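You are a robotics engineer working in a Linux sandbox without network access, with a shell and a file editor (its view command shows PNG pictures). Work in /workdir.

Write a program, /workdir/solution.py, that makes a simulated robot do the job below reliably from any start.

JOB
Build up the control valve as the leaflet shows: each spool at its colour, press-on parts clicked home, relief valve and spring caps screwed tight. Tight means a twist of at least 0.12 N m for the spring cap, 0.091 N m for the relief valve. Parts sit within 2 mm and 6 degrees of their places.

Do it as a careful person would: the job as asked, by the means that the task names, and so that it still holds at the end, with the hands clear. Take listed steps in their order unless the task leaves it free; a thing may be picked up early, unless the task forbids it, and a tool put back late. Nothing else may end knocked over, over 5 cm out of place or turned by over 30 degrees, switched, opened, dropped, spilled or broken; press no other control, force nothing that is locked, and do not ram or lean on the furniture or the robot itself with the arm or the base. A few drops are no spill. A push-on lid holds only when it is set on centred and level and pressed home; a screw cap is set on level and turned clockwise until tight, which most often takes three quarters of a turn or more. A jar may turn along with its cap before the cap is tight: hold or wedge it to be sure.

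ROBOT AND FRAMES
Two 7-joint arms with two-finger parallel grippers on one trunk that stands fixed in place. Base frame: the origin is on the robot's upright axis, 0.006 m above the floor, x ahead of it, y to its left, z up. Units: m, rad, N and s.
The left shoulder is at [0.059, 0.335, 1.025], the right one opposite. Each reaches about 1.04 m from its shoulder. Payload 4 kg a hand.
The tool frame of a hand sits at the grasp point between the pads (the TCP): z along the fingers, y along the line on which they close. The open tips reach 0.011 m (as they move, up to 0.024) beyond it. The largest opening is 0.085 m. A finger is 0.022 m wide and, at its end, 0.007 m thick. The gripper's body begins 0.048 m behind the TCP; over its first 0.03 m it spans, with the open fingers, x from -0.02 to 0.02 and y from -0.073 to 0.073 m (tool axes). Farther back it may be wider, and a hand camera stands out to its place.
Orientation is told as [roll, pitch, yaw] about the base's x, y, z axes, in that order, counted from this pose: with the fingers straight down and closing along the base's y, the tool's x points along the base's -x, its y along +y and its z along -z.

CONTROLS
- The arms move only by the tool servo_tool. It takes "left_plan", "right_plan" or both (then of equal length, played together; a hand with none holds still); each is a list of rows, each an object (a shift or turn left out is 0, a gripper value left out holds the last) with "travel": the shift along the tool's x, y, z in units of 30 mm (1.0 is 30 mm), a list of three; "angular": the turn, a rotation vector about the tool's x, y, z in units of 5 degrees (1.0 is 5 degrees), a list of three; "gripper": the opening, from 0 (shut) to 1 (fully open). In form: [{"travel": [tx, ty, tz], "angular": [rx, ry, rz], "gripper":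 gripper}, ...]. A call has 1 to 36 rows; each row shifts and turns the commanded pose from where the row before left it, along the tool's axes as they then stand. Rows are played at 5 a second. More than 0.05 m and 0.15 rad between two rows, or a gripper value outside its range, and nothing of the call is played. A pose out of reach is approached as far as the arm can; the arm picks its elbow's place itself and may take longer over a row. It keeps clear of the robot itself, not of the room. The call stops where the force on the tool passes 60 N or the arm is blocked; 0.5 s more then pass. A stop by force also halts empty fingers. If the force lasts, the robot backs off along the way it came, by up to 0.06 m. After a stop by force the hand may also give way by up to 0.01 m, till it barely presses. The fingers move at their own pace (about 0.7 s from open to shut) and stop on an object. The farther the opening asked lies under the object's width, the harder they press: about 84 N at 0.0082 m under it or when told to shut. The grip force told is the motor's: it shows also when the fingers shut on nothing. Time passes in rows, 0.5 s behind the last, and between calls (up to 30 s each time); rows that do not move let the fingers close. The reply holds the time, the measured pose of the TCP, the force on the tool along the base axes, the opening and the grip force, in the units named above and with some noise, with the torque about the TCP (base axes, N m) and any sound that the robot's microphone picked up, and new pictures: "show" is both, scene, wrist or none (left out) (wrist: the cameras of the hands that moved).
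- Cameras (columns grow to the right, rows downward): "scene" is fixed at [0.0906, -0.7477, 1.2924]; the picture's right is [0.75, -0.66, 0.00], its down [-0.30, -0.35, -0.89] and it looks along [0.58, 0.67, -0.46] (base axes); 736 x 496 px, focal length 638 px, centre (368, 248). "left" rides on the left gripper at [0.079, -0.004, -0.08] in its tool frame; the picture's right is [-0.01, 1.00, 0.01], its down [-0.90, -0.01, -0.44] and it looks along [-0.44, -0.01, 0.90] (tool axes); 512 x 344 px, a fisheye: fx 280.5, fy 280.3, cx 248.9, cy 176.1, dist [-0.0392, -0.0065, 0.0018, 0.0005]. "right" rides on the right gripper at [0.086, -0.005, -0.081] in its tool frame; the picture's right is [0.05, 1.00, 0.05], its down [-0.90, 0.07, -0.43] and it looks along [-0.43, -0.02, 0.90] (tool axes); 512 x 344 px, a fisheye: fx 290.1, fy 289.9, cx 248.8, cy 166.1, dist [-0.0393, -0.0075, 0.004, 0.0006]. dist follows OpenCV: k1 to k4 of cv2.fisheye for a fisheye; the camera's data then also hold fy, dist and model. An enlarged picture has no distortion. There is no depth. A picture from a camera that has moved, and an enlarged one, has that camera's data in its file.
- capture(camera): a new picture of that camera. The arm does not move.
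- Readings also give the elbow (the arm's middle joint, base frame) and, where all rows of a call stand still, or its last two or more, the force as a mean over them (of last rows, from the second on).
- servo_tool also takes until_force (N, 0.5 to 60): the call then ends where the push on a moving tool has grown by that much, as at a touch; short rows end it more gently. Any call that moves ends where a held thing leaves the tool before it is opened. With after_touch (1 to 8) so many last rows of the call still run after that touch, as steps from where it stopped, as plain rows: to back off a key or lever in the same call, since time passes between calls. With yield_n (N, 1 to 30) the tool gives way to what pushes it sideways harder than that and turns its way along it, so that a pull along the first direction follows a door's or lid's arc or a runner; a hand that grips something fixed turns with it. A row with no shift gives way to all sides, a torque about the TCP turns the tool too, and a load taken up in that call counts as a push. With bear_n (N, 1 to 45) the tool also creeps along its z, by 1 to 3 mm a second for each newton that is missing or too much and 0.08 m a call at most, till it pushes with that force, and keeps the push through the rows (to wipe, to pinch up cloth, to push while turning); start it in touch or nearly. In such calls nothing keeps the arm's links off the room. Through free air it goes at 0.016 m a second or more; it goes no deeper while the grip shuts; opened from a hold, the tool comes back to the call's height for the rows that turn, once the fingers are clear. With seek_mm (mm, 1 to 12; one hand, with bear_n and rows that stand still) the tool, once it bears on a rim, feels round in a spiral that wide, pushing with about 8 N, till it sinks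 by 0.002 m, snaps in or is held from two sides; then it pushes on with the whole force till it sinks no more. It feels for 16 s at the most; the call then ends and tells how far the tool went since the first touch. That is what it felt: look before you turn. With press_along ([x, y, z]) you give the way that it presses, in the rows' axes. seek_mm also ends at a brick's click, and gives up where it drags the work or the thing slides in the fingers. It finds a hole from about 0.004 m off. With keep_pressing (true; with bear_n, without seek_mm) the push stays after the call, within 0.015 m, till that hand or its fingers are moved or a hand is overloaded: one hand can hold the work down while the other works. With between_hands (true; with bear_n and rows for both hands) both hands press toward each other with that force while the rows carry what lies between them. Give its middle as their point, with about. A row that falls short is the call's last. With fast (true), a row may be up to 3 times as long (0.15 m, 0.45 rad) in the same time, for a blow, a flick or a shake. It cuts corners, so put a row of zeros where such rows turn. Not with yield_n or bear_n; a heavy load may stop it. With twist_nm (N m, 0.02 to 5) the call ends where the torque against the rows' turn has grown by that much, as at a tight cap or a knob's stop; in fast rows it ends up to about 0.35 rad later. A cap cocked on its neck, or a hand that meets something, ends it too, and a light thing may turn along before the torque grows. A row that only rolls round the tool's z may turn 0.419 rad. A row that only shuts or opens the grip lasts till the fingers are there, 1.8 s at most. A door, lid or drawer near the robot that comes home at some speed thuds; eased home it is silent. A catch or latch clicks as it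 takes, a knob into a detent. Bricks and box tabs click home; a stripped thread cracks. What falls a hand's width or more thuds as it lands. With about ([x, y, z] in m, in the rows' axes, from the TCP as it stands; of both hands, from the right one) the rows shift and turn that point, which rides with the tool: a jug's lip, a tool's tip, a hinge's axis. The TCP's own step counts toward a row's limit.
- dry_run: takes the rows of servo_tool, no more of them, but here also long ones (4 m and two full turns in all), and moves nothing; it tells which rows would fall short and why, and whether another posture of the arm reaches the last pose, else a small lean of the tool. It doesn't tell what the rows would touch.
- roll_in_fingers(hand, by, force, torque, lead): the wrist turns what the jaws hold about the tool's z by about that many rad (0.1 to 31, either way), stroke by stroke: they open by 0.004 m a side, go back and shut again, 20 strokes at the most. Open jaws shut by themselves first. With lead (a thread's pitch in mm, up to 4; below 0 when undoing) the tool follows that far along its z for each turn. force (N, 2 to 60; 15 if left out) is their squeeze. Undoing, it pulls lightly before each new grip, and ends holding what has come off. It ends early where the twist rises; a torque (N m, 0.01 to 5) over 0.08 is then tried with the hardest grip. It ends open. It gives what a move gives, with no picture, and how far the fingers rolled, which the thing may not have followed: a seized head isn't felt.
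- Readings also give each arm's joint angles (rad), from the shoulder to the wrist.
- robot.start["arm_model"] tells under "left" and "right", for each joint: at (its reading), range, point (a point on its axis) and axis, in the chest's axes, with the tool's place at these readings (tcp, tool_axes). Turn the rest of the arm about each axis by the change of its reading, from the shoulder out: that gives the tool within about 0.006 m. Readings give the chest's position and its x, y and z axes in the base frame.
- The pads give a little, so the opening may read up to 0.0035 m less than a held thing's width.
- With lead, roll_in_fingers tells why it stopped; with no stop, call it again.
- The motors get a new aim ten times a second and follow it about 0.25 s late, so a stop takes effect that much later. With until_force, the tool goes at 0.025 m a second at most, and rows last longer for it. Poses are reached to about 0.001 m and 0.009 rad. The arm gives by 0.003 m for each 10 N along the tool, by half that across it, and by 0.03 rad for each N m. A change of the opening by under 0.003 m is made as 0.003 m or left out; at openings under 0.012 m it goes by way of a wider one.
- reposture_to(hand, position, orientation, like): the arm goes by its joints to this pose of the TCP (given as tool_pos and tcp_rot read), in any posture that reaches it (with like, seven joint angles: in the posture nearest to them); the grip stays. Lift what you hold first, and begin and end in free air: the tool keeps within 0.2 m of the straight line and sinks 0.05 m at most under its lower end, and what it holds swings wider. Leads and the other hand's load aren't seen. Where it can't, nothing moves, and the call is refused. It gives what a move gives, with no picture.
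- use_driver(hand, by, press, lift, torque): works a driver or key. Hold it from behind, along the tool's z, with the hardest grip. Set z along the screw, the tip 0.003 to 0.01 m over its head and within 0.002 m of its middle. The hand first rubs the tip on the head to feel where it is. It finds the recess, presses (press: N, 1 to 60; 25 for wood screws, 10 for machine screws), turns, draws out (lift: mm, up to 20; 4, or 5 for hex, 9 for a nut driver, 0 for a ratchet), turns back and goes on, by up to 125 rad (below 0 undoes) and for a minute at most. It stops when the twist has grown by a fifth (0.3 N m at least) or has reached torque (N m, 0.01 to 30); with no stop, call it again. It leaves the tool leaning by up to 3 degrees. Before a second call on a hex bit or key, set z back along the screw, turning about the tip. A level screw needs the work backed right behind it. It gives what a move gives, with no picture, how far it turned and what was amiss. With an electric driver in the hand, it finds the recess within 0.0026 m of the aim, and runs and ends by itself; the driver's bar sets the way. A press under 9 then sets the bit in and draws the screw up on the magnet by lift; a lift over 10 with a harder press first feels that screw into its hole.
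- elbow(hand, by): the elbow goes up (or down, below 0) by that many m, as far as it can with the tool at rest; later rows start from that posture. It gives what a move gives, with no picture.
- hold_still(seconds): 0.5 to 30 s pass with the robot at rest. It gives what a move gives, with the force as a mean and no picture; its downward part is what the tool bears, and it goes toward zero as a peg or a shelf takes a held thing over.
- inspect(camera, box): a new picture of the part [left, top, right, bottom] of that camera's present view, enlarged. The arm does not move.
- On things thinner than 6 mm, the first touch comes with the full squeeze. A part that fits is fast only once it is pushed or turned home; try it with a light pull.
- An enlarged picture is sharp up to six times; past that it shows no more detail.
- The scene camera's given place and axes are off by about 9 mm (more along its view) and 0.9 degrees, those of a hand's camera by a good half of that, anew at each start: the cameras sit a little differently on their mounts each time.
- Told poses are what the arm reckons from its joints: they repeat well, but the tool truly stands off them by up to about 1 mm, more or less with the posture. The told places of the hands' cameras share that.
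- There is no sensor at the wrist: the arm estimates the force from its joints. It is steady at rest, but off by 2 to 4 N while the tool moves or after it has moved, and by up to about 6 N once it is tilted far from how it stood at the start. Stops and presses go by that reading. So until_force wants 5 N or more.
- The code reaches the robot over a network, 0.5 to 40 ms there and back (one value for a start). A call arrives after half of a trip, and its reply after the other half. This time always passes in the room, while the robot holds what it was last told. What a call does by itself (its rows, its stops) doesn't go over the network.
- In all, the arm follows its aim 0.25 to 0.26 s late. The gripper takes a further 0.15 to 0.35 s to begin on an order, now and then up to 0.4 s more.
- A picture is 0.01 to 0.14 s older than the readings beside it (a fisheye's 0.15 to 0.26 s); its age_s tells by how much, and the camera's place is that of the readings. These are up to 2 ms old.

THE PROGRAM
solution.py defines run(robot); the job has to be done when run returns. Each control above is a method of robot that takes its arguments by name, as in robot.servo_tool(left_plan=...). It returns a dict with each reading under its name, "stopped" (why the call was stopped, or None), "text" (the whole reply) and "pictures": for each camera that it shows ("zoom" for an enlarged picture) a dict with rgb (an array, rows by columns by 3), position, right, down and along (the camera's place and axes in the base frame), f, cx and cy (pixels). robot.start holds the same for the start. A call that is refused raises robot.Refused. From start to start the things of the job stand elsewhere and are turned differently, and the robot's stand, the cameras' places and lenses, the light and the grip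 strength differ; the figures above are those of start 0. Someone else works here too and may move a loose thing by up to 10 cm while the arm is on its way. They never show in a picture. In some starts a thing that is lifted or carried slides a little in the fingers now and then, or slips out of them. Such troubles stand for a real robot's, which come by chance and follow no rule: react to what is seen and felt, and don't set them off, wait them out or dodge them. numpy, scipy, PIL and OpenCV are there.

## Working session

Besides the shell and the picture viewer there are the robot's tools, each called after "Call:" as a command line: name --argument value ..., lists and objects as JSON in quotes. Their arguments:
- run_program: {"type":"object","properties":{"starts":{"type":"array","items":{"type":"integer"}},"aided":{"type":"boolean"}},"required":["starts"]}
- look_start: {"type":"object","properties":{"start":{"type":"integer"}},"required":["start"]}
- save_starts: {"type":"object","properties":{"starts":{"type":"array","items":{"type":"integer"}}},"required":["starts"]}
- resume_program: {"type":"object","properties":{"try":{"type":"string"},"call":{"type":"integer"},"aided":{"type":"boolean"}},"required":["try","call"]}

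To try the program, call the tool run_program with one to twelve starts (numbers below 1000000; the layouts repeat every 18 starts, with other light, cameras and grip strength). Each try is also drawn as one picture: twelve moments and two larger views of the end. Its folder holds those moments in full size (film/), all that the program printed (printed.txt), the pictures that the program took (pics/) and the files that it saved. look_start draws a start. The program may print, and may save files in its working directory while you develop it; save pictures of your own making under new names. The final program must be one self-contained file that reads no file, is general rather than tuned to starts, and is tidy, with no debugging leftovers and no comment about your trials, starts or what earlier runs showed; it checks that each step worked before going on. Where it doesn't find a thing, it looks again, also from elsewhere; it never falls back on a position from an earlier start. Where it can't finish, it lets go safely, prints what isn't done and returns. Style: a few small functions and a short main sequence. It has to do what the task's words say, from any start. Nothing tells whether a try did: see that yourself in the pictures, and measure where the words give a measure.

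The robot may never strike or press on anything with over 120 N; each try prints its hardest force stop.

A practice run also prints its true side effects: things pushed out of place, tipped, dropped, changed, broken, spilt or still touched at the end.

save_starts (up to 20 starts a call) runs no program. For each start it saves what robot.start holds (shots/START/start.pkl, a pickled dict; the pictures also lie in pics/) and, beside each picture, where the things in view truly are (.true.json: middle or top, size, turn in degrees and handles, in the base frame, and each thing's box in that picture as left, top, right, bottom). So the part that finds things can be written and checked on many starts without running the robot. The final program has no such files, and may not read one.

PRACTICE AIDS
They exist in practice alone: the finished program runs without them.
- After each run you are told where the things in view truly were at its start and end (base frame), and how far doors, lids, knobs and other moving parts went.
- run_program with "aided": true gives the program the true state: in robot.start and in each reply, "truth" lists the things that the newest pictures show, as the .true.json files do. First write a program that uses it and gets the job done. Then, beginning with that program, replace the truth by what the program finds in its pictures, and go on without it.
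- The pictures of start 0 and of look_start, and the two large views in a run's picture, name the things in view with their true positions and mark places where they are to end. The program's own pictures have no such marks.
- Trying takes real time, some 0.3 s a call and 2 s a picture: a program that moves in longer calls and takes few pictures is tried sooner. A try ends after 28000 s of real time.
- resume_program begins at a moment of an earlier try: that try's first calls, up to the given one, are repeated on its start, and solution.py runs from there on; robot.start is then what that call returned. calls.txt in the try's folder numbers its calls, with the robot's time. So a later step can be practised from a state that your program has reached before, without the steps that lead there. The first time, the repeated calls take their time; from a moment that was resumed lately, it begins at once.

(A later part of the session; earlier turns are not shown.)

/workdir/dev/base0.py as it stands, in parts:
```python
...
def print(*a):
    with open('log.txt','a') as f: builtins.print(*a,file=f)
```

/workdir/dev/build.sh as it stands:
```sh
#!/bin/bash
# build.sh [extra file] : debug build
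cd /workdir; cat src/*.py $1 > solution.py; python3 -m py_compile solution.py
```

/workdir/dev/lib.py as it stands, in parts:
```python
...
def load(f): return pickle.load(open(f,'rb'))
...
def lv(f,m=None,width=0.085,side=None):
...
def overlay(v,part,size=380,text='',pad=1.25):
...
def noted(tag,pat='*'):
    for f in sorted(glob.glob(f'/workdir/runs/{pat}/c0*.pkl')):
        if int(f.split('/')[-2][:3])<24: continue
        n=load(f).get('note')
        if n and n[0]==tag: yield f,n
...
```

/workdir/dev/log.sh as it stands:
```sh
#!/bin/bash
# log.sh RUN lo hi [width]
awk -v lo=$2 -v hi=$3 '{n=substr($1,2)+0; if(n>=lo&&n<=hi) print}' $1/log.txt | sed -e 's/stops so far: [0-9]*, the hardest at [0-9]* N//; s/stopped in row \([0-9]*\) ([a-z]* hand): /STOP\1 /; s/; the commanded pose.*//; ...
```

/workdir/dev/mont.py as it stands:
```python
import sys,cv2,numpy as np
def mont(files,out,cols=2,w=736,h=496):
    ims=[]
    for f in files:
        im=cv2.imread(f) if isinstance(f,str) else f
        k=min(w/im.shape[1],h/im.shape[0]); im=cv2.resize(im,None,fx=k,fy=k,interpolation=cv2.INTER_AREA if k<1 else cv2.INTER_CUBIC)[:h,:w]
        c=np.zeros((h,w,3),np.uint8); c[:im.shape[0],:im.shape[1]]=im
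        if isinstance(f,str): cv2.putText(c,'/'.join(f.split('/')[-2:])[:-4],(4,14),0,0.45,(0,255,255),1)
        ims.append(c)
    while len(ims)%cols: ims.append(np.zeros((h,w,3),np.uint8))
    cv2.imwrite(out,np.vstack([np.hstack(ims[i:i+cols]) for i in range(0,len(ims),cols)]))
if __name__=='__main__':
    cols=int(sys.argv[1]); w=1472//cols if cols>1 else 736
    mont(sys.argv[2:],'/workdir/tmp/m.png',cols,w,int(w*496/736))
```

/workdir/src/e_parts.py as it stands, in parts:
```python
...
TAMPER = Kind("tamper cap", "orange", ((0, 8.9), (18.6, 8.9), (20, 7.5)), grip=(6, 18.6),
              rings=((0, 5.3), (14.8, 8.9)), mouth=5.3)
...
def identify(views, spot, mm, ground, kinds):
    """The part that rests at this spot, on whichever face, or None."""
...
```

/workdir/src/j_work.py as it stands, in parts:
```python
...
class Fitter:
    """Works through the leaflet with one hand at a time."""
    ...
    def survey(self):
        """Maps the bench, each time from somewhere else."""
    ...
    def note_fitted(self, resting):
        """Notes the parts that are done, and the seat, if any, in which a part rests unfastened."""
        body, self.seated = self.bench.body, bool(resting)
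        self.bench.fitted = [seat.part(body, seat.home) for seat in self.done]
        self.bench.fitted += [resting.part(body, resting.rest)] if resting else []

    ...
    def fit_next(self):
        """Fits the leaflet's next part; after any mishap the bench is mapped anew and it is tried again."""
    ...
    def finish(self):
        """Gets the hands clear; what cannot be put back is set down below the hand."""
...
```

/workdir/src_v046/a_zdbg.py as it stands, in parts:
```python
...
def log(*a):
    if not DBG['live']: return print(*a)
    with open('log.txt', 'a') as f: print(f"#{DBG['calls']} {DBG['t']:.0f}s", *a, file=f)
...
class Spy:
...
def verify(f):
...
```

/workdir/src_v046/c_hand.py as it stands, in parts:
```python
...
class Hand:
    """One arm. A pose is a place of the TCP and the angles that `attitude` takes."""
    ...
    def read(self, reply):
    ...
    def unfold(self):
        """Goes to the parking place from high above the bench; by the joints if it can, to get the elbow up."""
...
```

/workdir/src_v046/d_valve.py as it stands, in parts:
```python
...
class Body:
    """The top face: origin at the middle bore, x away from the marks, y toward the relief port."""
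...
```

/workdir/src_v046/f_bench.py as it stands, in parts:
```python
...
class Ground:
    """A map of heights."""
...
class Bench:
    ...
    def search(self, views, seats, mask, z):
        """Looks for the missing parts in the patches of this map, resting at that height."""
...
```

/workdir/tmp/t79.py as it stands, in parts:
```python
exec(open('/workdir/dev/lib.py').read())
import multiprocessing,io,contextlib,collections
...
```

```bash
cd /workdir && cat src/d_valve.py && ls runs/059_start144 | head -30 && python3 dev/mont.py 2 $(ls runs/059_start144/c0*.png | head -2)
```

```text
# ---------------------------------------------------------------- the valve body

BORES = np.array([[0, 58.0, 0], [0, 0, 0], [0, -58.0, 0]])
MARKS = BORES + [-34.5, 0, 0]
PORTS = np.array([[-33.5, 87.0, 0], [-33.5, -29.0, 0]])
RELIEF_PORT = np.array([0, 116.0, 0])
LANDMARKS = np.vstack([MARKS, PORTS, RELIEF_PORT])
HOLE_RADII = (9.1, 9.1, 10.2)
MARK_HALF = 9.0


@dataclass
class Body:
    """The top face: origin at the middle bore, x away from the marks, y toward the relief port."""
    origin: np.ndarray
    yaw: float
    mm: float

    def at(self, local):
        return self.origin + self.mm * Rotation.from_euler("z", self.yaw).apply(
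            np.reshape(local, (-1, 3))).reshape(np.shape(local))

    def solids(self):
        """The block, its base plate, the fittings on its front and the bosses on its top."""
        boxes = [[(-50, 24), (-87, 143), (-105, 0)], [(-55, 32), (-110, 166), (-105, -92)]]
        boxes += [[(-56, -50), (y - 15, y + 15), (-105, 0)] for y in BORES[:, 1]]
        boss = np.vstack([15.5 * CIRCLE, 15.5 * CIRCLE + 8.5 * UP])
        return [self.at(corners(box)) for box in boxes] + [self.at(bore + boss) for bore in BORES]


def body_likeness(view, body):
    """How much darker the holes are than the grey paint round them."""
    ring = np.array([heading(a) for a in np.arange(8) * TURN / 8])
    holes = LANDMARKS[3:, None]
    if not view.shows(body.at(LANDMARKS)).all():
        return 0.0
    inside = np.median(view.colours(body.at(holes + 4 * ring))[..., 2], 1)
    around = np.median(view.colours(body.at(holes + 15 * ring)), 1)
    if hsv(around)[1].max() > 0.33:
        return 0.0
    return np.min(1 - inside / (around[:, 2] + 1))


def spot_body(views, z=0.84):
    """A first guess of the body, from its three colour marks in a row."""
    grid = level_grid(np.arange(0.3, 0.9, 0.001), np.arange(-0.45, 0.45, 0.001), z)
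    guesses = []
    for view in views:
        shown = view.shows(grid)
        patches = [[(name, grid[int(round(v)), int(round(u))]) for (u, v), _ in
                    blobs(ndimage.binary_opening(mask & shown, iterations=2), 80, 700)]
                   for name, mask in paints(view.colours(grid)).items()]
        for (first, a), (second, b) in itertools.permutations(sum(patches, []), 2):
            for i, j in ((0, 1), (1, 2), (0, 2)):
                mm = np.linalg.norm(a - b) / (BORES[i, 1] - BORES[j, 1])
                if first != second and 0.00085 < mm < 0.0012:
                    body = Body(np.zeros(3), np.arctan2(b[0] - a[0], a[1] - b[1]), mm)
                    body.origin = a - body.at(MARKS[i] - [8, 0, 0])
                    guesses.append((body_likeness(view, body), body))
    likeness, body = max(guesses, key=lambda guess: guess[0], default=(0, None))
    return body if likeness > 0.4 else None


def landmark_outline(index):
    """Points on a landmark's edge, from the landmark, and their outward normals."""
    if index >= len(MARKS):
        normals = np.array([heading(a) for a in np.arange(48) * TURN / 48])
        return normals * HOLE_RADII[index - len(MARKS)], normals
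    run = np.linspace(-1, 1, 12)[:, None]
    points = [run * [0, 6, 0], run * [4, 0, 0] + [-7, MARK_HALF, 0], run * [4, 0, 0] + [-7, -MARK_HALF, 0]]
    return np.vstack(points), np.repeat([[1.0, 0, 0], [0, 1, 0], [0, -1, 0]], 12, 0)


def find_landmark(view, body, index, doubt):
    """The pixel of a mark's back edge or a hole's middle, if it lies within `doubt` mm."""
    edge, normals = landmark_outline(index)
    middle = LANDMARKS[index]
    around = middle + level_grid(np.arange(-6, 19, 2), np.arange(-20, 21, 2), 0)
    paint = np.median(view.colours(body.at(around)), (0, 1))
    steps = np.arange(-doubt, doubt + 0.1, 0.75)
    shifts = level_grid(steps, steps, 0).reshape(-1, 1, 3)

    def unlike(offset):
        seen = view.colours(body.at(middle + shifts + edge + offset * normals))
        return np.minimum(np.linalg.norm(seen - paint, axis=-1) / np.linalg.norm(paint), 0.4).mean(1)

    contrast = unlike(-1.5) + unlike(-3) - unlike(0.7) - unlike(2.2)
    middle = middle + shifts[np.argmax(contrast), 0]
    if contrast.max() < 0.3 or not view.shows(body.at(middle + edge + 2 * normals)).all():
        return None
    depth = np.arange(2.5, -2.5, -0.05)
    seen = view.colours(body.at(middle + edge[:, None] + normals[:, None] * depth[:, None]))
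    slope = np.linalg.norm(ndimage.gaussian_filter1d(seen, 3, axis=1, order=1), axis=-1)
    peaks = (slope >= ndimage.maximum_filter1d(slope, 9, axis=1)) & (slope > 0.25 * slope.max(1, keepdims=True))
    offsets = depth[np.argmax(peaks, 1)]
    design = np.c_[normals[:, :2], np.ones(len(edge))]
    fit = least_squares(lambda x: design @ x - offsets, np.zeros(3), loss="cauchy", f_scale=0.15)
    if np.median(np.abs(fit.fun)) > 0.3:
        return None
    return view.pixels(body.at(middle + [*fit.x[:2], 0]))


def adjust(views, body, doubt, top=None):
    """Fits the body and the camera's mount to the landmarks seen, and to the height felt."""
    sightings = [(view, index, find_landmark(view, body, index, doubt))
                 for view in views for index in range(len(LANDMARKS))]
    sightings = [sighting for sighting in sightings if sighting[2] is not None]
    if len(sightings) < 12:
        raise Trouble("the valve body's marks and holes do not show")

    def misfit(x):
        places = Body(x[:3], x[3], x[4] / 1000).at(LANDMARKS)
        for view in views:
            view.correct(x[5:])
        errors = [view.pixels(places[index]) - pixel for view, index, pixel in sightings]
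        return np.r_[np.ravel(errors), x[5:8] / 0.01, x[8:] / 0.02, 0 if top is None else (x[2] - top) / 0.0003]

    first = np.r_[body.origin, body.yaw, body.mm * 1000, np.zeros(6)]
    fit = least_squares(misfit, first, loss="soft_l1", x_scale=0.001)
    x = fit.x
    log('adjust', len(sightings), 'rms', np.sqrt(np.mean(fit.fun[:-7] ** 2)).round(2), 'max', np.abs(fit.fun).max().round(2), x[:5], x[5:] * 1000)  #DBG
    return Body(x[:3], x[3], x[4] / 1000), x[5:]


c0007.pkl
c0007.png
c0009.pkl
c0009.png
c0011.pkl
c0011.png
c0013.pkl
c0013.png
c0015.pkl
c0015.png
c0017.pkl
c0017.png
c0023.pkl
c0023.png
c0025.pkl
c0025.png
c0027.pkl
c0027.png
c0029.pkl
c0029.png
c0031.pkl
c0031.png
c0033.pkl
c0033.png
c0039.pkl
c0039.png
c0041.pkl
c0041.png
c0043.pkl
c0043.png
```

View /workdir/tmp/m.png

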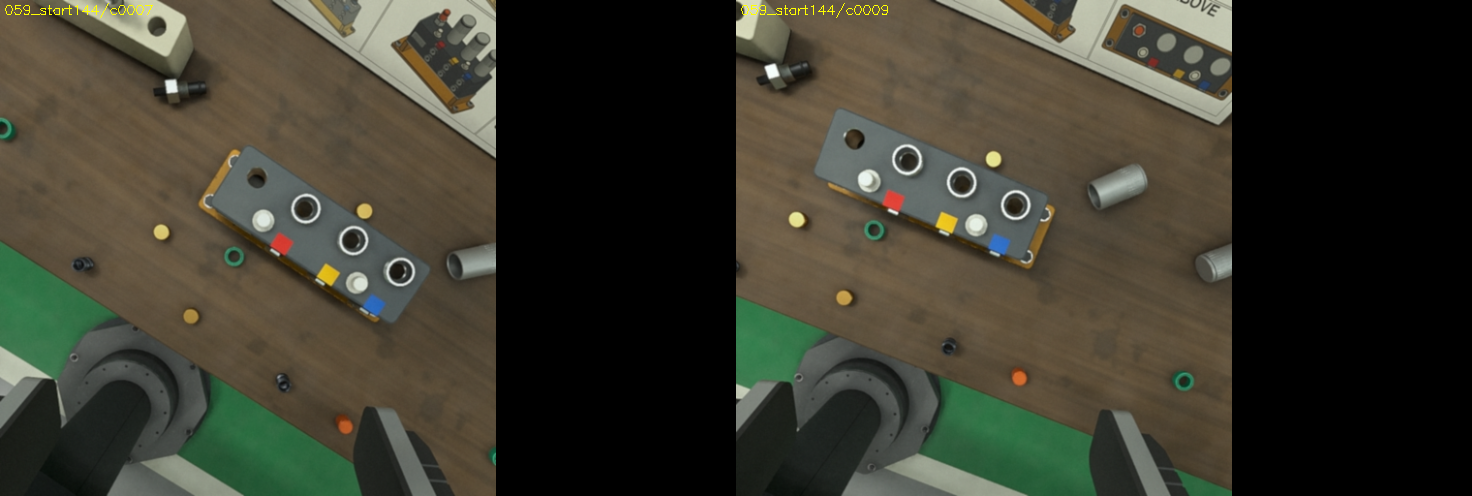

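```bash
cd /workdir && cat > tmp/x_cal.py <<'EOF'


def run(robot):
    robot = Spy(robot)
    hands = [Hand(robot, side) for side in ("right", "left")]
    for hand in hands:
        hand.unfold()
    f = Fitter(hands); f.survey(); log('COL', f.colours)
EOF
dev/build.sh tmp/x_cal.py
```

```text
(no output)
```

Call:
run_program --starts '[144]' --aided true

```text
start 144: the program ran to its end; ended at 117 s after 54 calls; force stops 0; side effects: none; picture: runs/060_start144/film.png
truly, at the start (base frame, m): red-collared spool middle [0.706, 0.294, 0.799], turned -15.0 degrees; centring spring middle [0.739, 0.437, 0.746], turned -70.0 degrees; yellow-collared spool middle [0.713, 0.248, 0.799], turned 125.0 degrees; centring spring middle [0.493, -0.138, 0.746], turned -48.0 degrees; blue-collared spool middle [0.699, 0.339, 0.799], turned -85.0 degrees; centring spring middle [0.465, 0.14, 0.746], turned -126.0 degrees; port plug middle [0.641, 0.121, 0.745], turned 74.0 degrees; port plug middle [0.592, -0.326, 0.745], turned -153.0 degrees; relief valve middle [0.72, 0.202, 0.803], turned 56.0 degrees; tamper cap middle [0.496, -0.232, 0.744], turned 143.0 degrees; spool seal middle [0.579, -0.419, 0.739], turned 175.0 degrees; spool seal middle [0.58, 0.002, 0.739], turned 6.0 degrees; spool seal middle [0.537, 0.305, 0.739], turned -39.0 degrees; spring retainer middle [0.551, 0.088, 0.74], turned -62.0 degrees; spring retainer middle [0.491, 0.001, 0.74], turned 93.0 degrees; spring cap middle [0.749, -0.23, 0.751], turned -41.0 degrees
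truly, at the end (base frame, m): red-collared spool middle [0.706, 0.294, 0.799], turned -15.0 degrees; centring spring middle [0.739, 0.437, 0.746], turned -70.0 degrees; yellow-collared spool middle [0.713, 0.248, 0.799], turned 125.0 degrees; centring spring middle [0.493, -0.138, 0.746], turned -48.0 degrees; blue-collared spool middle [0.699, 0.339, 0.799], turned -85.0 degrees; centring spring middle [0.465, 0.14, 0.746], turned -126.0 degrees; port plug middle [0.641, 0.121, 0.745], turned 74.0 degrees; port plug middle [0.592, -0.326, 0.745], turned -153.0 degrees; relief valve middle [0.72, 0.202, 0.803], turned 56.0 degrees; tamper cap middle [0.496, -0.232, 0.744], turned 143.0 degrees; spool seal middle [0.579, -0.419, 0.739], turned 175.0 degrees; spool seal middle [0.58, 0.002, 0.739], turned 6.0 degrees; spool seal middle [0.537, 0.305, 0.739], turned -39.0 degrees; spring retainer middle [0.551, 0.088, 0.74], turned -62.0 degrees; spring retainer middle [0.491, 0.001, 0.74], turned 93.0 degrees; spring cap middle [0.749, -0.23, 0.751], turned -41.0 degrees
```

```bash
cd /workdir && cat > dev/mkresume.py <<'EOF'
# mkresume.py CALRUN ndone nfit -> tmp/x_resume.py
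import pickle,sys,re
d='/workdir/runs/'+sys.argv[1]; D=pickle.load(open(d+'/bench0.pkl','rb'))
col=re.search(r"colours (\[.*\])",open(d+'/log.txt').read())[1]
cal={s:(list(map(float,c[0])),float(c[1]),float(c[2]),list(map(float,c[3]))) for s,c in D['cal'].items()}
b=D['body']
open('/workdir/tmp/x_resume.py','w').write(f'''

def measure_valve(hands):
    for h in hands:
        c = {cal}[h.side]; h.body = Body(np.array(c[0]), c[1], c[2]); h.mount = np.array(c[3])
    return Body(np.array({list(map(float,b[0]))}), {float(b[1])}, {float(b[2])}), {col}

def run(robot):
    robot = Spy(robot)
    hands = [Hand(robot, side) for side in ("right", "left")]
    for hand in hands:
        hand.unfold()
    f = Fitter(hands)
    f.done += [f.seats.pop(0) for _ in range({sys.argv[2]})]; f.note_fitted(None)
    try:
        for _ in range({sys.argv[3]}): f.fit_next()
    except Trouble as t: log('END', t)
    f.finish(); verify(f)
''')
EOF
python3 dev/mkresume.py 060_start144 2 2 && dev/build.sh tmp/x_resume.py
```

```text
(no output)
```

Call:
resume_program --try "046_start144" --call 267 --aided true

```text
start 144: the program ran to its end; ended at 1053 s after 155 calls; force stops 0; side effects: none; picture: runs/061_start144/film.png
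truly, at the start (base frame, m): red-collared spool middle [0.706, 0.294, 0.799], turned -15.0 degrees; centring spring middle [0.739, 0.437, 0.746], turned -70.0 degrees; yellow-collared spool middle [0.713, 0.248, 0.799], turned 125.0 degrees; centring spring middle [0.493, -0.138, 0.746], turned -48.0 degrees; blue-collared spool middle [0.699, 0.339, 0.799], turned -85.0 degrees; centring spring middle [0.465, 0.14, 0.746], turned -126.0 degrees; port plug middle [0.641, 0.121, 0.745], turned 74.0 degrees; port plug middle [0.592, -0.326, 0.745], turned -153.0 degrees; relief valve middle [0.72, 0.202, 0.803], turned 56.0 degrees; tamper cap middle [0.496, -0.232, 0.744], turned 143.0 degrees; spool seal middle [0.579, -0.419, 0.739], turned 175.0 degrees; spool seal middle [0.58, 0.002, 0.739], turned 6.0 degrees; spool seal middle [0.537, 0.305, 0.739], turned -39.0 degrees; spring retainer middle [0.551, 0.088, 0.74], turned -62.0 degrees; spring retainer middle [0.491, 0.001, 0.74], turned 93.0 degrees; spring cap middle [0.749, -0.23, 0.751], turned -41.0 degrees
truly, at the end (base frame, m): red-collared spool middle [0.706, 0.294, 0.799], turned -15.0 degrees; centring spring middle [0.739, 0.437, 0.746], turned -70.0 degrees; yellow-collared spool middle [0.713, 0.248, 0.799], turned 125.0 degrees; centring spring middle [0.493, -0.138, 0.746], turned -48.0 degrees; blue-collared spool middle [0.699, 0.34, 0.799], turned -85.0 degrees; centring spring middle [0.465, 0.14, 0.746], turned -126.0 degrees; port plug middle [0.628, 0.0, 0.835], turned 104.0 degrees; port plug middle [0.635, -0.107, 0.835], turned 132.0 degrees; relief valve middle [0.656, 0.029, 0.83], turned -135.0 degrees; tamper cap middle [0.656, 0.029, 0.854], turned 113.0 degrees; spool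 seal middle [0.579, -0.419, 0.739], turned 175.0 degrees; spool seal middle [0.58, 0.002, 0.739], turned 6.0 degrees; spool seal middle [0.537, 0.305, 0.739], turned -39.0 degrees; spring retainer middle [0.551, 0.088, 0.74], turned -62.0 degrees; spring retainer middle [0.491, 0.001, 0.74], turned 93.0 degrees; spring cap middle [0.749, -0.23, 0.751], turned -41.0 degrees
tamper cap: the fingers did not close on it
```

```bash
cd /workdir && grep -E "=====|TROUBLE|NOTE|MOVE|VERIFY|BENCH|gripped|set down|TIGHT|felt|END|seen" $(ls -td runs/*_start144 | head -1)/log.txt | cut -c1-260
```

```text
#4 685s ===== relief valve
#22 725s BENCH [0, 1, 1, 3, 3, 3, 3, 3] [('relief valve', array([-0.7,  0.7,  0.1])), ('spring cap', array([ 0.7, -0.7,  0. ])), ('spring cap', array([-0.7,  0.7,  0. ])), ('spring cap', array([-0.3, -1. ,  0. ]))]
#22 725s MOVE relief valve left cost 12.8 lean 5 hc 2.0 | [0.696 0.165 0.747] ax [-0.7  0.7  0.1] yaw 3.92 tilt 5 c 2.3 fall 0 open 16 | [0.562 0.196 0.747] ax [0.  1.  0.1] yaw 3.14 tilt 5 c 10.6 fall 0 open 16
#25 748s seen [ 0.125 -0.375 -0.   ] [-0.6986  0.7105  0.0849] ('relief valve', [0.695, 0.165, 0.746], [0.726, 0.766], 85, -144.0)
#25 748s MOVE relief valve left cost 12.8 lean 5 hc 2.0 | [0.696 0.165 0.747] ax [-0.7  0.7  0.1] yaw 3.92 tilt 5 c 2.2 fall 0 open 16 | [0.562 0.196 0.747] ax [0.  1.  0.1] yaw 3.14 tilt 5 c 10.6 fall 0 open 16
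#29 762s [gripped 0.0591 off [ 0.5804  0.     -1.5149]] l p=[0.6948 0.1643 0.7605] a=[ 3.915  0.062 -0.057] F=[-0.1  0.3  0.2] Tz=-0.01 w=0.0596 gf=19.9
#30 762s gripped in hand [0.767  5.2948 0.0434] 0.11 w 0.0596 ('relief valve', [0.695, 0.165, 0.746], [0.726, 0.765], 85, -144.0) [0.696  0.1655 0.7474]
#35 770s set down 1.7 True
#36 771s MOVE relief valve left cost 5.5 lean -30 hc 0.0 | [0.562 0.196 0.747] ax [0.  1.  0.1] yaw 1.57 tilt 55 c 3.1 fall 0 open 16 | [0.657 0.028 0.835] ax [0. 0. 1.] yaw 4.71 tilt -30 c 2.4 fall 0 open 16
#39 783s seen [-2.25 -2.   -0.  ] [-0.0084  0.9964  0.0849] ('relief valve', [0.56, 0.195, 0.746], [0.726, 0.766], 85, 171.0)
#39 783s MOVE relief valve left cost 5.4 lean -30 hc 0.0 | [0.56  0.194 0.747] ax [-0.   1.   0.1] yaw 1.58 tilt 55 c 3.0 fall 0 open 16 | [0.657 0.028 0.835] ax [0. 0. 1.] yaw 0.52 tilt -30 c 2.4 fall 0 open 16
#44 797s [gripped 0.0247 off [ 1.0533 -0.      0.2887]] l p=[0.5595 0.2246 0.7594] a=[ 1.576 -0.963 -0.005] F=[-0.4 -1.8 -1.7] Tz=0.06 w=0.0268 gf=27.0
#45 797s gripped in hand [-1.2849 -0.0117 -1.847 ] 0.3 w 0.0268 ('relief valve', [0.56, 0.195, 0.746], [0.726, 0.766], 85, 173.0) [0.5597 0.1939 0.7481]
#52 818s set down -0.8 True
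#92 931s TIGHT after 22.1
#96 937s felt -0.1 clicked True
#96 937s ===== tamper cap
#96 937s MOVE tamper cap right cost 0.6 lean 5 hc 0.0 | [ 0.496 -0.233  0.744] ax [0. 0. 1.] yaw 4.71 tilt 5 c 0.2 fall 0 open 16 | [0.657 0.028 0.855] ax [0. 0. 1.] yaw 3.93 tilt 5 c 0.4 fall 0 open 16
#101 950s seen [0.  0.5 0. ] [0. 0. 1.] ('tamper cap', [0.496, -0.232, 0.744], [0.734, 0.753], 0, 143.0)
#101 950s MOVE tamper cap right cost 0.6 lean 5 hc 0.0 | [ 0.496 -0.232  0.744] ax [0. 0. 1.] yaw 4.71 tilt 5 c 0.2 fall 0 open 16 | [0.657 0.028 0.855] ax [0. 0. 1.] yaw 3.93 tilt 5 c 0.4 fall 0 open 16
#104 957s [gripped 0.0164 off [-0.2322  0.     -0.1122]] r p=[ 0.4956 -0.2339  0.7654] a=[ 4.712  0.089 -0.   ] F=[1.6 0.4 1. ] Tz=0.31 w=0.0132 gf=0.0
#105 958s TROUBLE tamper cap the fingers did not close on it
#125 1004s BENCH [0, 0, 1, 3, 3, 3, 3, 3] [('spring cap', array([-0.3, -1. ,  0. ])), ('spring cap', array([-0.7,  0.7,  0. ])), ('spring cap', array([ 0.7, -0.7,  0. ]))]
#125 1004s MOVE tamper cap right cost 0.5 lean 5 hc 0.0 | [ 0.551 -0.316  0.744] ax [0. 0. 1.] yaw 4.45 tilt 5 c 0.1 fall 0 open 16 | [0.657 0.028 0.855] ax [0. 0. 1.] yaw 3.93 tilt 5 c 0.4 fall 0 open 16
#129 1019s seen [-0.125  0.25   0.   ] [0. 0. 1.] ('tamper cap', [0.551, -0.315, 0.744], [0.734, 0.753], 0, 142.0)
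#129 1019s MOVE tamper cap right cost 0.5 lean 5 hc 0.0 | [ 0.551 -0.316  0.744] ax [0. 0. 1.] yaw 4.45 tilt 5 c 0.1 fall 0 open 16 | [0.657 0.028 0.855] ax [0. 0. 1.] yaw 3.93 tilt 5 c 0.4 fall 0 open 16
#132 1025s [gripped 0.0164 off [0.1023 0.     0.0089]] r p=[ 0.5504 -0.3176  0.7656] a=[ 4.449  0.082 -0.02 ] F=[0.3 0.2 0.9] Tz=0.14 w=0.0164 gf=18.4
#133 1025s gripped in hand [ 0.3608 -0.0975  0.0306] 0.36 w 0.0164 ('tamper cap', [0.551, -0.315, 0.744], [0.734, 0.753], 0, 142.0) [ 0.5508 -0.316   0.7442]
#138 1034s set down 0.5 True
#145 1046s felt -0.5 clicked True
#155 1052s VERIFY 0.2 0.2 -0.3 -0.0 -97.4! -97.4! -97.4! -18.2! -18.2! -18.2! -112.5! -112.5! -112.5! -136.1! -136.1! -136.1! -109.4! -109.4! -109.4!
```

```bash
cd /workdir && dev/build.sh && for s in 1064 1097 1107 1074 142; do tail -1 runs/058_start$s/calls.txt; done
```

```text
244 593.8 s reposture_to
228 540.7 s reposture_to
239 535.5 s reposture_to
258 588.5 s reposture_to
270 647.2 s reposture_to
```

Call:
resume_program --try "058_start1064" --call 244 --aided true

```text
start 1064: the program ran to its end; ended at 2912 s after 879 calls; force stops 0; side effects: none; picture: runs/062_start1064/film.png
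truly, at the start (base frame, m): red-collared spool middle [0.564, 0.322, 0.805], turned -1.0 degrees; centring spring middle [0.516, -0.042, 0.746], turned 1.0 degrees; yellow-collared spool middle [0.561, 0.374, 0.805], turned -146.0 degrees; centring spring middle [0.758, 0.287, 0.746], turned 173.0 degrees; blue-collared spool middle [0.558, 0.425, 0.805], turned -99.0 degrees; centring spring middle [0.537, -0.178, 0.746], turned 89.0 degrees; port plug middle [0.438, 0.188, 0.744], turned 3.0 degrees; port plug middle [0.57, -0.193, 0.744], turned -103.0 degrees; relief valve middle [0.567, 0.271, 0.809], turned -148.0 degrees; tamper cap middle [0.667, 0.304, 0.743], turned -178.0 degrees; spool seal middle [0.498, 0.038, 0.738], turned -76.0 degrees; spool seal middle [0.68, -0.079, 0.738], turned 61.0 degrees; spool seal middle [0.557, -0.1, 0.738], turned 126.0 degrees; spring retainer middle [0.755, -0.104, 0.739], turned 120.0 degrees; spring retainer middle [0.433, 0.377, 0.739], turned 153.0 degrees; spring retainer middle [0.483, 0.133, 0.739], turned -33.0 degrees
truly, at the end (base frame, m): red-collared spool middle [0.599, 0.113, 0.824], turned 8.0 degrees; yellow-collared spool middle [0.613, 0.054, 0.824], turned -145.0 degrees; centring spring middle [0.613, 0.054, 0.871], turned 90.0 degrees; blue-collared spool middle [0.627, -0.004, 0.824], turned -99.0 degrees; port plug middle [0.587, 0.017, 0.845], turned -72.0 degrees; port plug middle [0.558, 0.134, 0.845], turned -137.0 degrees; relief valve middle [0.584, 0.171, 0.839], turned 66.0 degrees; tamper cap middle [0.584, 0.171, 0.866], turned -159.0 degrees; spring retainer middle [0.599, 0.113, 0.891], turned -82.0 degrees; spring cap middle [0.599, 0.113, 0.873], turned -82.0 degrees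; spring cap middle [0.613, 0.055, 0.873], turned -33.0 degrees; spring cap middle [0.627, -0.004, 0.873], turned -172.0 degrees; spool holder middle [0.562, 0.348, 0.766], turned -87.0 degrees
tamper cap: something is in the way on the bench
red spool: it came loose in the fingers
red spool: it slipped out of the fingers
red spool: it came loose in the fingers
red spool: it slipped out of the fingers
spring: it slipped out of the fingers
spring cap: it slipped out of the fingers
The valve is built up.
```

```bash
cd /workdir; grep -E "=====|TROUBLE|NOTE|MOVE|VERIFY|END" $(ls -td runs/*_start1064 | head -1)/log.txt | grep -E -v "MOVE (port|spool|spring )" | cut -c1-220
```

```text
#37 668s ===== port plug
#76 771s ===== port plug
#97 814s ===== relief valve
#97 814s MOVE relief valve left cost 5.7 lean -35 hc 0.0 | [ 0.536 -0.251  0.746] ax [0.  1.  0.1] yaw 1.52 tilt 50 c 2.6 fall 0 open 16 | [0.585 0.171 0.845] ax [0. 0. 1.] yaw 1.31 tilt -35 c 3.1 fall 0 open 16
#102 835s MOVE relief valve left cost 5.7 lean -35 hc 0.0 | [ 0.536 -0.251  0.746] ax [0.  1.  0.1] yaw 1.53 tilt 50 c 2.6 fall 0 open 16 | [0.585 0.171 0.845] ax [0. 0. 1.] yaw 1.31 tilt -35 c 3.1 fall 0 open 16
#170 1000s ===== tamper cap
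#170 1000s MOVE tamper cap left cost 8.9 lean -35 hc 1.2 | [0.682 0.421 0.742] ax [-0.  1.  0.] yaw 1.60 tilt 55 c 4.6 fall 0 open 16 | [0.585 0.171 0.867] ax [0. 0. 1.] yaw 4.45 tilt -35 c 4.3 fall 0 open 16
#173 1017s MOVE tamper cap left cost 8.2 lean -25 hc 1.2 | [0.682 0.42  0.742] ax [ 0. -1.  0.] yaw 4.74 tilt 65 c 5.4 fall 0 open 16 | [0.585 0.171 0.867] ax [0. 0. 1.] yaw 1.31 tilt -25 c 2.8 fall 0 open 16
#176 1035s MOVE tamper cap left cost 11.5 lean 90 hc 0.0 | [0.681 0.422 0.742] ax [1. 0. 0.] yaw 3.18 tilt 0 c 0.2 fall 0 open 16 | [0.68  0.42  0.742] ax [-0. -1.  0.] yaw 1.57 tilt 0 c 11.3 fall 0 open 16
#187 1064s MOVE tamper cap left cost 8.2 lean -25 hc 1.2 | [0.68  0.42  0.742] ax [-0. -1.  0.] yaw 4.71 tilt 65 c 5.3 fall 0 open 16 | [0.585 0.171 0.867] ax [0. 0. 1.] yaw 1.31 tilt -25 c 2.8 fall 0 open 16
#190 1081s MOVE tamper cap left cost 11.3 lean -90 hc 0.0 | [0.681 0.419 0.742] ax [-1.  0.  0.] yaw 3.14 tilt 0 c 0.2 fall 0 open 16 | [0.68  0.42  0.742] ax [-0. -1.  0.] yaw 4.71 tilt 0 c 11.1 fall 0 open 16
#193 1096s MOVE tamper cap left cost 11.4 lean -90 hc 0.0 | [0.68  0.419 0.742] ax [-1.  0.  0.] yaw 3.13 tilt 0 c 0.1 fall 0 open 16 | [0.68  0.42  0.742] ax [-0. -1.  0.] yaw 4.71 tilt 0 c 11.3 fall 0 open 16
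#206 1155s TROUBLE tamper cap something is in the way on the bench
#237 1248s MOVE tamper cap left cost 11.6 lean -90 hc 0.0 | [0.678 0.422 0.742] ax [-1.  0.  0.] yaw 3.09 tilt 0 c 0.2 fall 0 open 16 | [0.68  0.42  0.742] ax [-0. -1.  0.] yaw 4.71 tilt 0 c 11.5 fall 0 open 16
#240 1271s MOVE tamper cap left cost 11.4 lean -90 hc 0.0 | [0.68  0.421 0.742] ax [-1.  0.  0.] yaw 3.09 tilt 0 c 0.1 fall 0 open 16 | [0.68  0.42  0.742] ax [-0. -1.  0.] yaw 4.71 tilt 0 c 11.4 fall 0 open 16
#250 1294s MOVE tamper cap left cost 8.0 lean -25 hc 1.2 | [0.68  0.42  0.742] ax [-0. -1.  0.] yaw 4.71 tilt 65 c 5.2 fall 0 open 16 | [0.585 0.171 0.867] ax [0. 0. 1.] yaw 4.71 tilt -25 c 2.8 fall 0 open 16
#254 1309s MOVE tamper cap left cost 8.1 lean -25 hc 1.2 | [0.68  0.421 0.742] ax [ 0.1 -1.   0. ] yaw 4.79 tilt 65 c 5.3 fall 0 open 16 | [0.585 0.171 0.867] ax [0. 0. 1.] yaw 4.71 tilt -25 c 2.8 fall 0 open 16
#273 1353s ===== seal
#273 1353s MOVE seal right cost 0.4 lean 0 hc 0.0 | [ 0.558 -0.1    0.738] ax [0. 0. 1.] yaw 3.40 tilt 0 c 0.1 fall 0 open 16 | [ 0.628 -0.003  0.853] ax [0. 0. 1.] yaw 3.40 tilt 0 c 0.3 fall 0 open 16
#278 1369s MOVE seal right cost 0.3 lean 0 hc 0.0 | [ 0.558 -0.1    0.738] ax [0. 0. 1.] yaw 3.40 tilt 0 c 0.1 fall 0 open 16 | [ 0.628 -0.003  0.853] ax [0. 0. 1.] yaw 3.40 tilt 0 c 0.2 fall 0 open 16
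#294 1394s ===== seal
#294 1394s MOVE seal right cost 1.1 lean 5 hc 0.0 | [ 0.68  -0.078  0.738] ax [0. 0. 1.] yaw 4.45 tilt 5 c 0.8 fall 0 open 16 | [0.613 0.055 0.853] ax [0. 0. 1.] yaw 3.40 tilt 5 c 0.2 fall 0 open 16
#297 1401s MOVE seal right cost 1.0 lean 5 hc 0.0 | [ 0.68  -0.078  0.738] ax [0. 0. 1.] yaw 4.45 tilt 5 c 0.8 fall 0 open 16 | [0.613 0.055 0.853] ax [0. 0. 1.] yaw 4.19 tilt 5 c 0.3 fall 0 open 16
#314 1430s ===== seal
#314 1430s MOVE seal left cost 7.1 lean -30 hc 0.3 | [ 0.581 -0.305  0.745] ax [0. 1. 0.] yaw 1.56 tilt 60 c 3.8 fall 0 open 16 | [0.599 0.113 0.853] ax [0. 0. 1.] yaw 0.52 tilt -30 c 3.3 fall 0 open 16
#319 1454s MOVE seal left cost 7.1 lean -30 hc 0.3 | [ 0.582 -0.304  0.745] ax [0. 1. 0.] yaw 1.57 tilt 60 c 3.8 fall 0 open 16 | [0.599 0.113 0.853] ax [0. 0. 1.] yaw 0.52 tilt -30 c 3.3 fall 0 open 16
#338 1498s ===== blue spool
#351 1530s ===== yellow spool
#364 1559s ===== red spool
#373 1577s TROUBLE red spool it came loose in the fingers
#375 1578s TROUBLE red spool it slipped out of the fingers
#404 1658s TROUBLE red spool it came loose in the fingers
#406 1660s TROUBLE red spool it slipped out of the fingers
#441 1754s ===== spring
#452 1777s TROUBLE spring it slipped out of the fingers
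#485 1855s ===== spring
#498 1884s ===== spring
#526 1956s ===== retainer
#526 1956s MOVE retainer right cost 0.4 lean 5 hc 0.0 | [ 0.66  -0.419  0.739] ax [0. 0. 1.] yaw 3.93 tilt 5 c 0.1 fall 0 open 16 | [ 0.628 -0.003  0.892] ax [0. 0. 1.] yaw 4.19 tilt 5 c 0.3 fall 0 open 16
#531 1968s MOVE retainer right cost 14.9 lean -120 hc 0.0 | [ 0.66  -0.419  0.739] ax [ 0.  0. -1.] yaw 4.19 tilt 60 c 3.4 fall 0 open 16 | [ 0.566 -0.246  0.743] ax [-0. -1.  0.] yaw 4.71 tilt -30 c 11.5 fall 0 open 16
#534 1981s MOVE retainer right cost 14.9 lean -120 hc 0.0 | [ 0.66  -0.419  0.739] ax [ 0.  0. -1.] yaw 4.19 tilt 60 c 3.4 fall 0 open 16 | [ 0.566 -0.246  0.743] ax [-0. -1.  0.] yaw 4.71 tilt -30 c 11.4 fall 0 open 16
#547 2011s MOVE retainer right cost 7.4 lean -25 hc 0.8 | [ 0.566 -0.246  0.743] ax [-0. -1.  0.] yaw 4.71 tilt 65 c 4.8 fall 0 open 16 | [ 0.628 -0.003  0.892] ax [0. 0. 1.] yaw 5.76 tilt -25 c 2.6 fall 0 open 16
#550 2024s MOVE retainer right cost 7.4 lean -25 hc 0.8 | [ 0.564 -0.243  0.743] ax [-0. -1.  0.] yaw 4.69 tilt 65 c 4.8 fall 0 open 16 | [ 0.628 -0.003  0.892] ax [0. 0. 1.] yaw 5.76 tilt -25 c 2.6 fall 0 open 16
#566 2060s ===== retainer
#566 2060s MOVE retainer left cost 7.7 lean -25 hc 0.8 | [0.444 0.081 0.743] ax [ 0. -1.  0.] yaw 4.72 tilt 65 c 5.2 fall 0 open 16 | [0.613 0.055 0.892] ax [0. 0. 1.] yaw 1.05 tilt -25 c 2.5 fall 0 open 16
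#571 2085s MOVE retainer left cost 7.5 lean -25 hc 0.8 | [0.444 0.082 0.743] ax [-0. -1.  0.] yaw 4.71 tilt 65 c 5.0 fall 0 open 16 | [0.613 0.055 0.892] ax [0. 0. 1.] yaw 4.71 tilt -25 c 2.5 fall 0 open 16
#588 2122s ===== retainer
#588 2122s MOVE retainer left cost 8.0 lean 65 hc 0.0 | [0.448 0.301 0.743] ax [ 0. -1.  0.] yaw 1.60 tilt -25 c 0.8 fall 0 open 16 | [0.68  0.42  0.739] ax [0. 0. 1.] yaw 4.71 tilt 65 c 7.2 fall 0 open 16
#591 2140s MOVE retainer left cost 7.8 lean 65 hc 0.0 | [0.448 0.3   0.743] ax [-0. -1.  0.] yaw 1.56 tilt -25 c 0.6 fall 0 open 16 | [ 0.502 -0.068  0.739] ax [0. 0. 1.] yaw 3.67 tilt 65 c 7.2 fall 0 open 16
#602 2168s MOVE retainer left cost 0.2 lean 0 hc 0.0 | [ 0.502 -0.068  0.739] ax [0. 0. 1.] yaw 2.88 tilt 0 c 0.1 fall 0 open 16 | [0.599 0.113 0.892] ax [0. 0. 1.] yaw 3.67 tilt 0 c 0.1 fall 0 open 16
#605 2175s MOVE retainer left cost 0.1 lean 0 hc 0.0 | [ 0.503 -0.068  0.739] ax [0. 0. 1.] yaw 2.88 tilt 0 c 0.1 fall 0 open 16 | [0.599 0.113 0.892] ax [0. 0. 1.] yaw 2.88 tilt 0 c 0.1 fall 0 open 16
#619 2196s ===== spring cap
#693 2402s ===== spring cap
#704 2437s TROUBLE spring cap it slipped out of the fingers
#794 2686s ===== spring cap
#879 2912s VERIFY 0.8 0.8 -0.2 0.3 0.0! 0.0! 0.0 -0.5 -0.5 -0.5 0.3! 0.3 0.3! 0.6 0.6! 0.6 0.2 0.2 0.2
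```

```bash
cd /workdir && cat > tmp/t80.py <<'EOF'
exec(open('/workdir/dev/lib.py').read())
ims=[]
for f,n in noted('look','062*'):
    if n[1]!='tamper cap': continue
    v=lv(f); print(f[14:],end=' ')
    p=identify([v],np.r_[n[2][:2],n[5]],n[4],Ground(0),[replace(TAMPER,likeness=0.3)])
    if p: ims.append(overlay(v,p,380,f'{f[14:]} {p.likeness:.2f} {p.axis.round(1)}',1.4))
while len(ims)%4: ims.append(ims[0]*0)
cv2.imwrite('/workdir/tmp/m.png',np.vstack([np.hstack(ims[i:i+4]) for i in range(0,len(ims),4)]))
EOF
python3 tmp/t80.py | cut -c1-200
```

```text
062_start1064/c0173.pkl identify [0.6815 0.4206] 1 | tamper cap 0 0.63 | tamper cap 0 0.60 | tamper cap 1 0.49
062_start1064/c0176.pkl identify [0.6821 0.4196] 1 | tamper cap 0 0.57 | tamper cap 0 0.55 | tamper cap 1 0.54
062_start1064/c0190.pkl identify [0.68 0.42] 1 | tamper cap 0 0.67 | tamper cap 0 0.62 | tamper cap 1 0.51
062_start1064/c0193.pkl identify [0.6805 0.4191] 1 | tamper cap 0 0.71 | tamper cap 1 0.59 | tamper cap 0 0.59
062_start1064/c0240.pkl identify [0.6784 0.4219] 1 | tamper cap 0 0.72 | tamper cap 0 0.59 | tamper cap 1 0.59
062_start1064/c0254.pkl identify [0.68 0.42] 1 | tamper cap 0 0.70 | tamper cap 0 0.61 | tamper cap 1 0.50
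```

View /workdir/tmp/m.png

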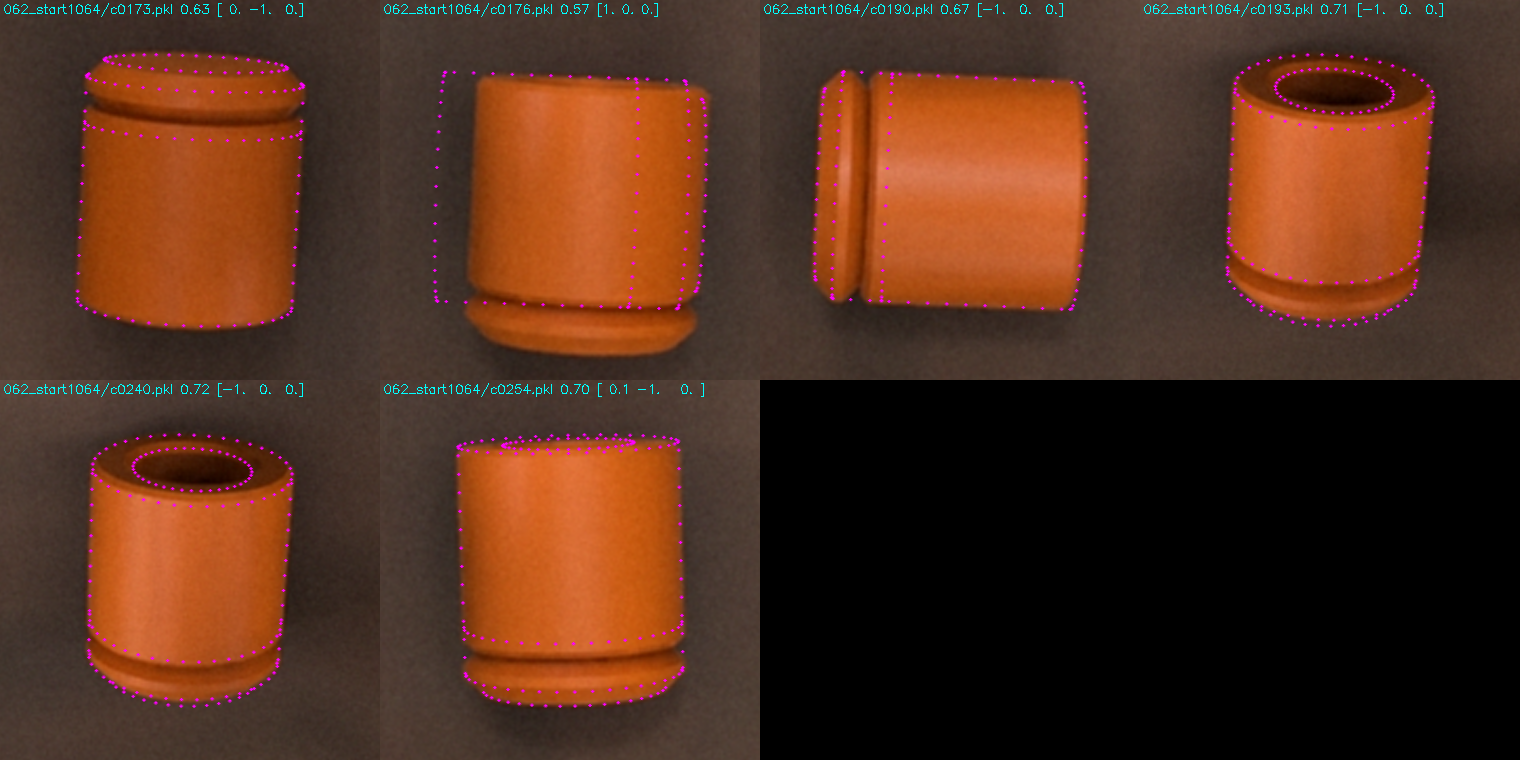

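```bash
cd /workdir && dev/log.sh runs/062_start1064 176 216 250 | grep -v elbow
```

```text
#176 1035s identify [0.6821 0.4196] 1 | tamper cap 0 0.57 | tamper cap 0 0.55 | tamper cap 1 0.54
#176 1035s seen [-1.5 2.5 0. ] [0.9993 0.0363 0. ] ('tamper cap', [0.682, 0.42, 0.741], [0.729, 0.754], 88, -178.0)
#176 1035s MOVE tamper cap left cost 11.5 lean 90 hc 0.0 | [0.681 0.422 0.742] ax [1. 0. 0.] yaw 3.18 tilt 0 c 0.2 fall 0 open 16 | [0.68 0.42 0.742] ax [-0. -1. 0.] yaw 1.57 tilt 0 c 11.3 fall 0 open 16
#179 1052s [lower 0.7593] l p=[0.6875 0.4223 0.7587] a=[3.177 -0.002 0.002] F=[0.3 0.1 0. ] Tz=0.03 w=0.0348 gf=0.1
#180 1054s [gripped 0.0184 off [0.0301 -0. -0.6341]] l p=[0.6875 0.4224 0.7587] a=[3.177 -0.004 0.002] F=[0.2 0. 0. ] Tz=-0.04 w=0.0208 gf=40.4
#181 1054s gripped in hand [-2.2979 -2.2082 -0.0042] 0.19 w 0.0208 ('tamper cap', [0.682, 0.421, 0.741], [0.729, 0.754], 88, -177.0) [0.6806 0.4221 0.7417]
#184 1059s carried in hand [-1.237 -2.5065 0.005 ] 0.2 w 0.0208 ('tamper cap', [0.68, 0.418, 0.757], [0.744, 0.769], 88, 91.0) [0.6796 0.4201 0.7572]
#185 1060s foot off [-0.6448 0.4572 -15.3865]
#186 1062s [lower 0.7497] l p=[0.6812 0.4127 0.7589] a=[1.576 0. -0.002] F=[0. -0.1 -0.5] Tz=-0.04 w=0.0208 gf=40.7 STOP5 force
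#186 1062s set down 0.2 True
#187 1064s MOVE tamper cap left cost 8.2 lean -25 hc 1.2 | [0.68 0.42 0.742] ax [-0. -1. 0.] yaw 4.71 tilt 65 c 5.3 fall 0 open 16 | [0.585 0.171 0.867] ax [0. 0. 1.] yaw 1.31 tilt -25 c 2.8 fall 0 open 16
#190 1081s identify [0.68 0.42] 1 | tamper cap 0 0.67 | tamper cap 0 0.62 | tamper cap 1 0.51
#190 1081s seen [0.5 -0.875 0. ] [-1. 0. 0.] ('tamper cap', [0.681, 0.418, 0.741], [0.729, 0.754], 88, 91.0)
#190 1081s MOVE tamper cap left cost 11.3 lean -90 hc 0.0 | [0.681 0.419 0.742] ax [-1. 0. 0.] yaw 3.14 tilt 0 c 0.2 fall 0 open 16 | [0.68 0.42 0.742] ax [-0. -1. 0.] yaw 4.71 tilt 0 c 11.1 fall 0 open 16
#193 1096s identify [0.6805 0.4191] 1 | tamper cap 0 0.71 | tamper cap 1 0.59 | tamper cap 0 0.59
#193 1096s seen [-0.25 -0.5 0. ] [-0.9999 0.0121 0. ] ('tamper cap', [0.681, 0.418, 0.741], [0.729, 0.754], 88, 91.0)
#193 1096s MOVE tamper cap left cost 11.4 lean -90 hc 0.0 | [0.68 0.419 0.742] ax [-1. 0. 0.] yaw 3.13 tilt 0 c 0.1 fall 0 open 16 | [0.68 0.42 0.742] ax [-0. -1. 0.] yaw 4.71 tilt 0 c 11.3 fall 0 open 16
#195 1110s [lower 0.7593] l p=[0.6737 0.4184 0.7591] a=[3.133 0. 0.002] F=[0. -0.4 0.3] Tz=-0.13 w=0.0348 gf=0.1
#196 1111s [gripped 0.0184 off [-0.2903 -0. -0.2608]] l p=[0.6738 0.4184 0.7592] a=[3.133 0. 0.002] F=[0. 0. 0.2] Tz=-0.12 w=0.0185 gf=20.3
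#197 1111s gripped in hand [0.625 -0.0054 -0.0012] 0.34 w 0.0185 ('tamper cap', [0.681, 0.418, 0.741], [0.729, 0.754], 88, 93.0) [0.6803 0.4183 0.7418]
#200 1116s carried in hand [6.6251 0.6237 -0.0054] 0.16 w 0.0179 ('tamper cap', [0.68, 0.418, 0.746], [0.729, 0.762], 48, -157.0) [0.6801 0.4197 0.7564]
#201 1118s foot off [-0.1382 0.3348 -14.7963]
#202 1119s [lower 0.7501] l p=[0.6804 0.4131 0.7738] a=[4.712 -0.001 -0.002] F=[-0.6 -0.6 0.7] Tz=-0.29 w=0.0179 gf=23.4 STOP3 force
#203 1136s [seek 8] l p=[0.6838 0.4114 0.7645] a=[4.742 0.017 0.005] F=[-0.5 -0.5 0.3] Tz=-0.1 w=0.0179 gf=23.7 went: [0.0034, -0.0018, -0.0092] STOP8 it sank and bears again, or is held from two sides
#204 1137s [lower 0.7501] l p=[0.6843 0.4112 0.7647] a=[4.742 0.017 0.005] F=[-0.9 0.4 0. ] Tz=-0.1 w=0.0179 gf=22.8 STOP3 force
#205 1154s [seek 15] l p=[0.6841 0.4127 0.7641] a=[4.738 0.016 0. ] F=[-2.6 -1.3 7.5] Tz=-0.13 w=0.0179 gf=23.1 went: [-0.0001, 0.0014, -0.0001]
#206 1155s [lower 0.7501] l p=[0.6843 0.4123 0.7642] a=[4.738 0.018 -0.002] F=[0.3 -0.9 0.6] Tz=-0.2 w=0.0179 gf=23.8 STOP2 force
#206 1155s set down 5.1 True
#206 1155s TROUBLE tamper cap something is in the way on the bench
#209 1160s carried in hand [5.2476 -0.2951 0.0099] 0.25 w 0.0179 ('tamper cap', [0.682, 0.418, 0.751], [0.738, 0.764], 90, 89.0) [0.6796 0.4182 0.7567]
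#210 1161s foot off [0.6328 0.3803 -15.147 ]
#211 1163s [lower 0.7501] l p=[0.6735 0.419 0.7643] a=[3.133 -0.002 -0.002] F=[-0.2 -0.6 1. ] Tz=0.03 w=0.0179 gf=23.6 STOP4 force
#212 1180s [seek 8] l p=[0.6731 0.42 0.7644] a=[3.124 -0. -0.002] F=[-0.8 -1.2 8.4] Tz=0.0 w=0.0179 gf=24.0 went: [-0.0005, 0.0011, 0.0]
#213 1181s [lower 0.7501] l p=[0.6719 0.4206 0.7643] a=[3.133 -0. -0.007] F=[0.5 -0.8 1.1] Tz=-0.08 w=0.0179 gf=23.5 STOP2 force
#214 1198s [seek 15] l p=[0.6713 0.4218 0.7642] a=[3.126 -0.009 -0.002] F=[-1.1 -3.2 7.2] Tz=-0.22 w=0.0179 gf=23.4 went: [-0.0004, 0.0012, 0.0]
#215 1199s [lower 0.7501] l p=[0.6705 0.4224 0.7642] a=[3.128 -0.009 -0.002] F=[-0.1 -1.6 -0.1] Tz=-0.18 w=0.0179 gf=23.3 STOP2 force
#215 1199s set down 5.1 True
```

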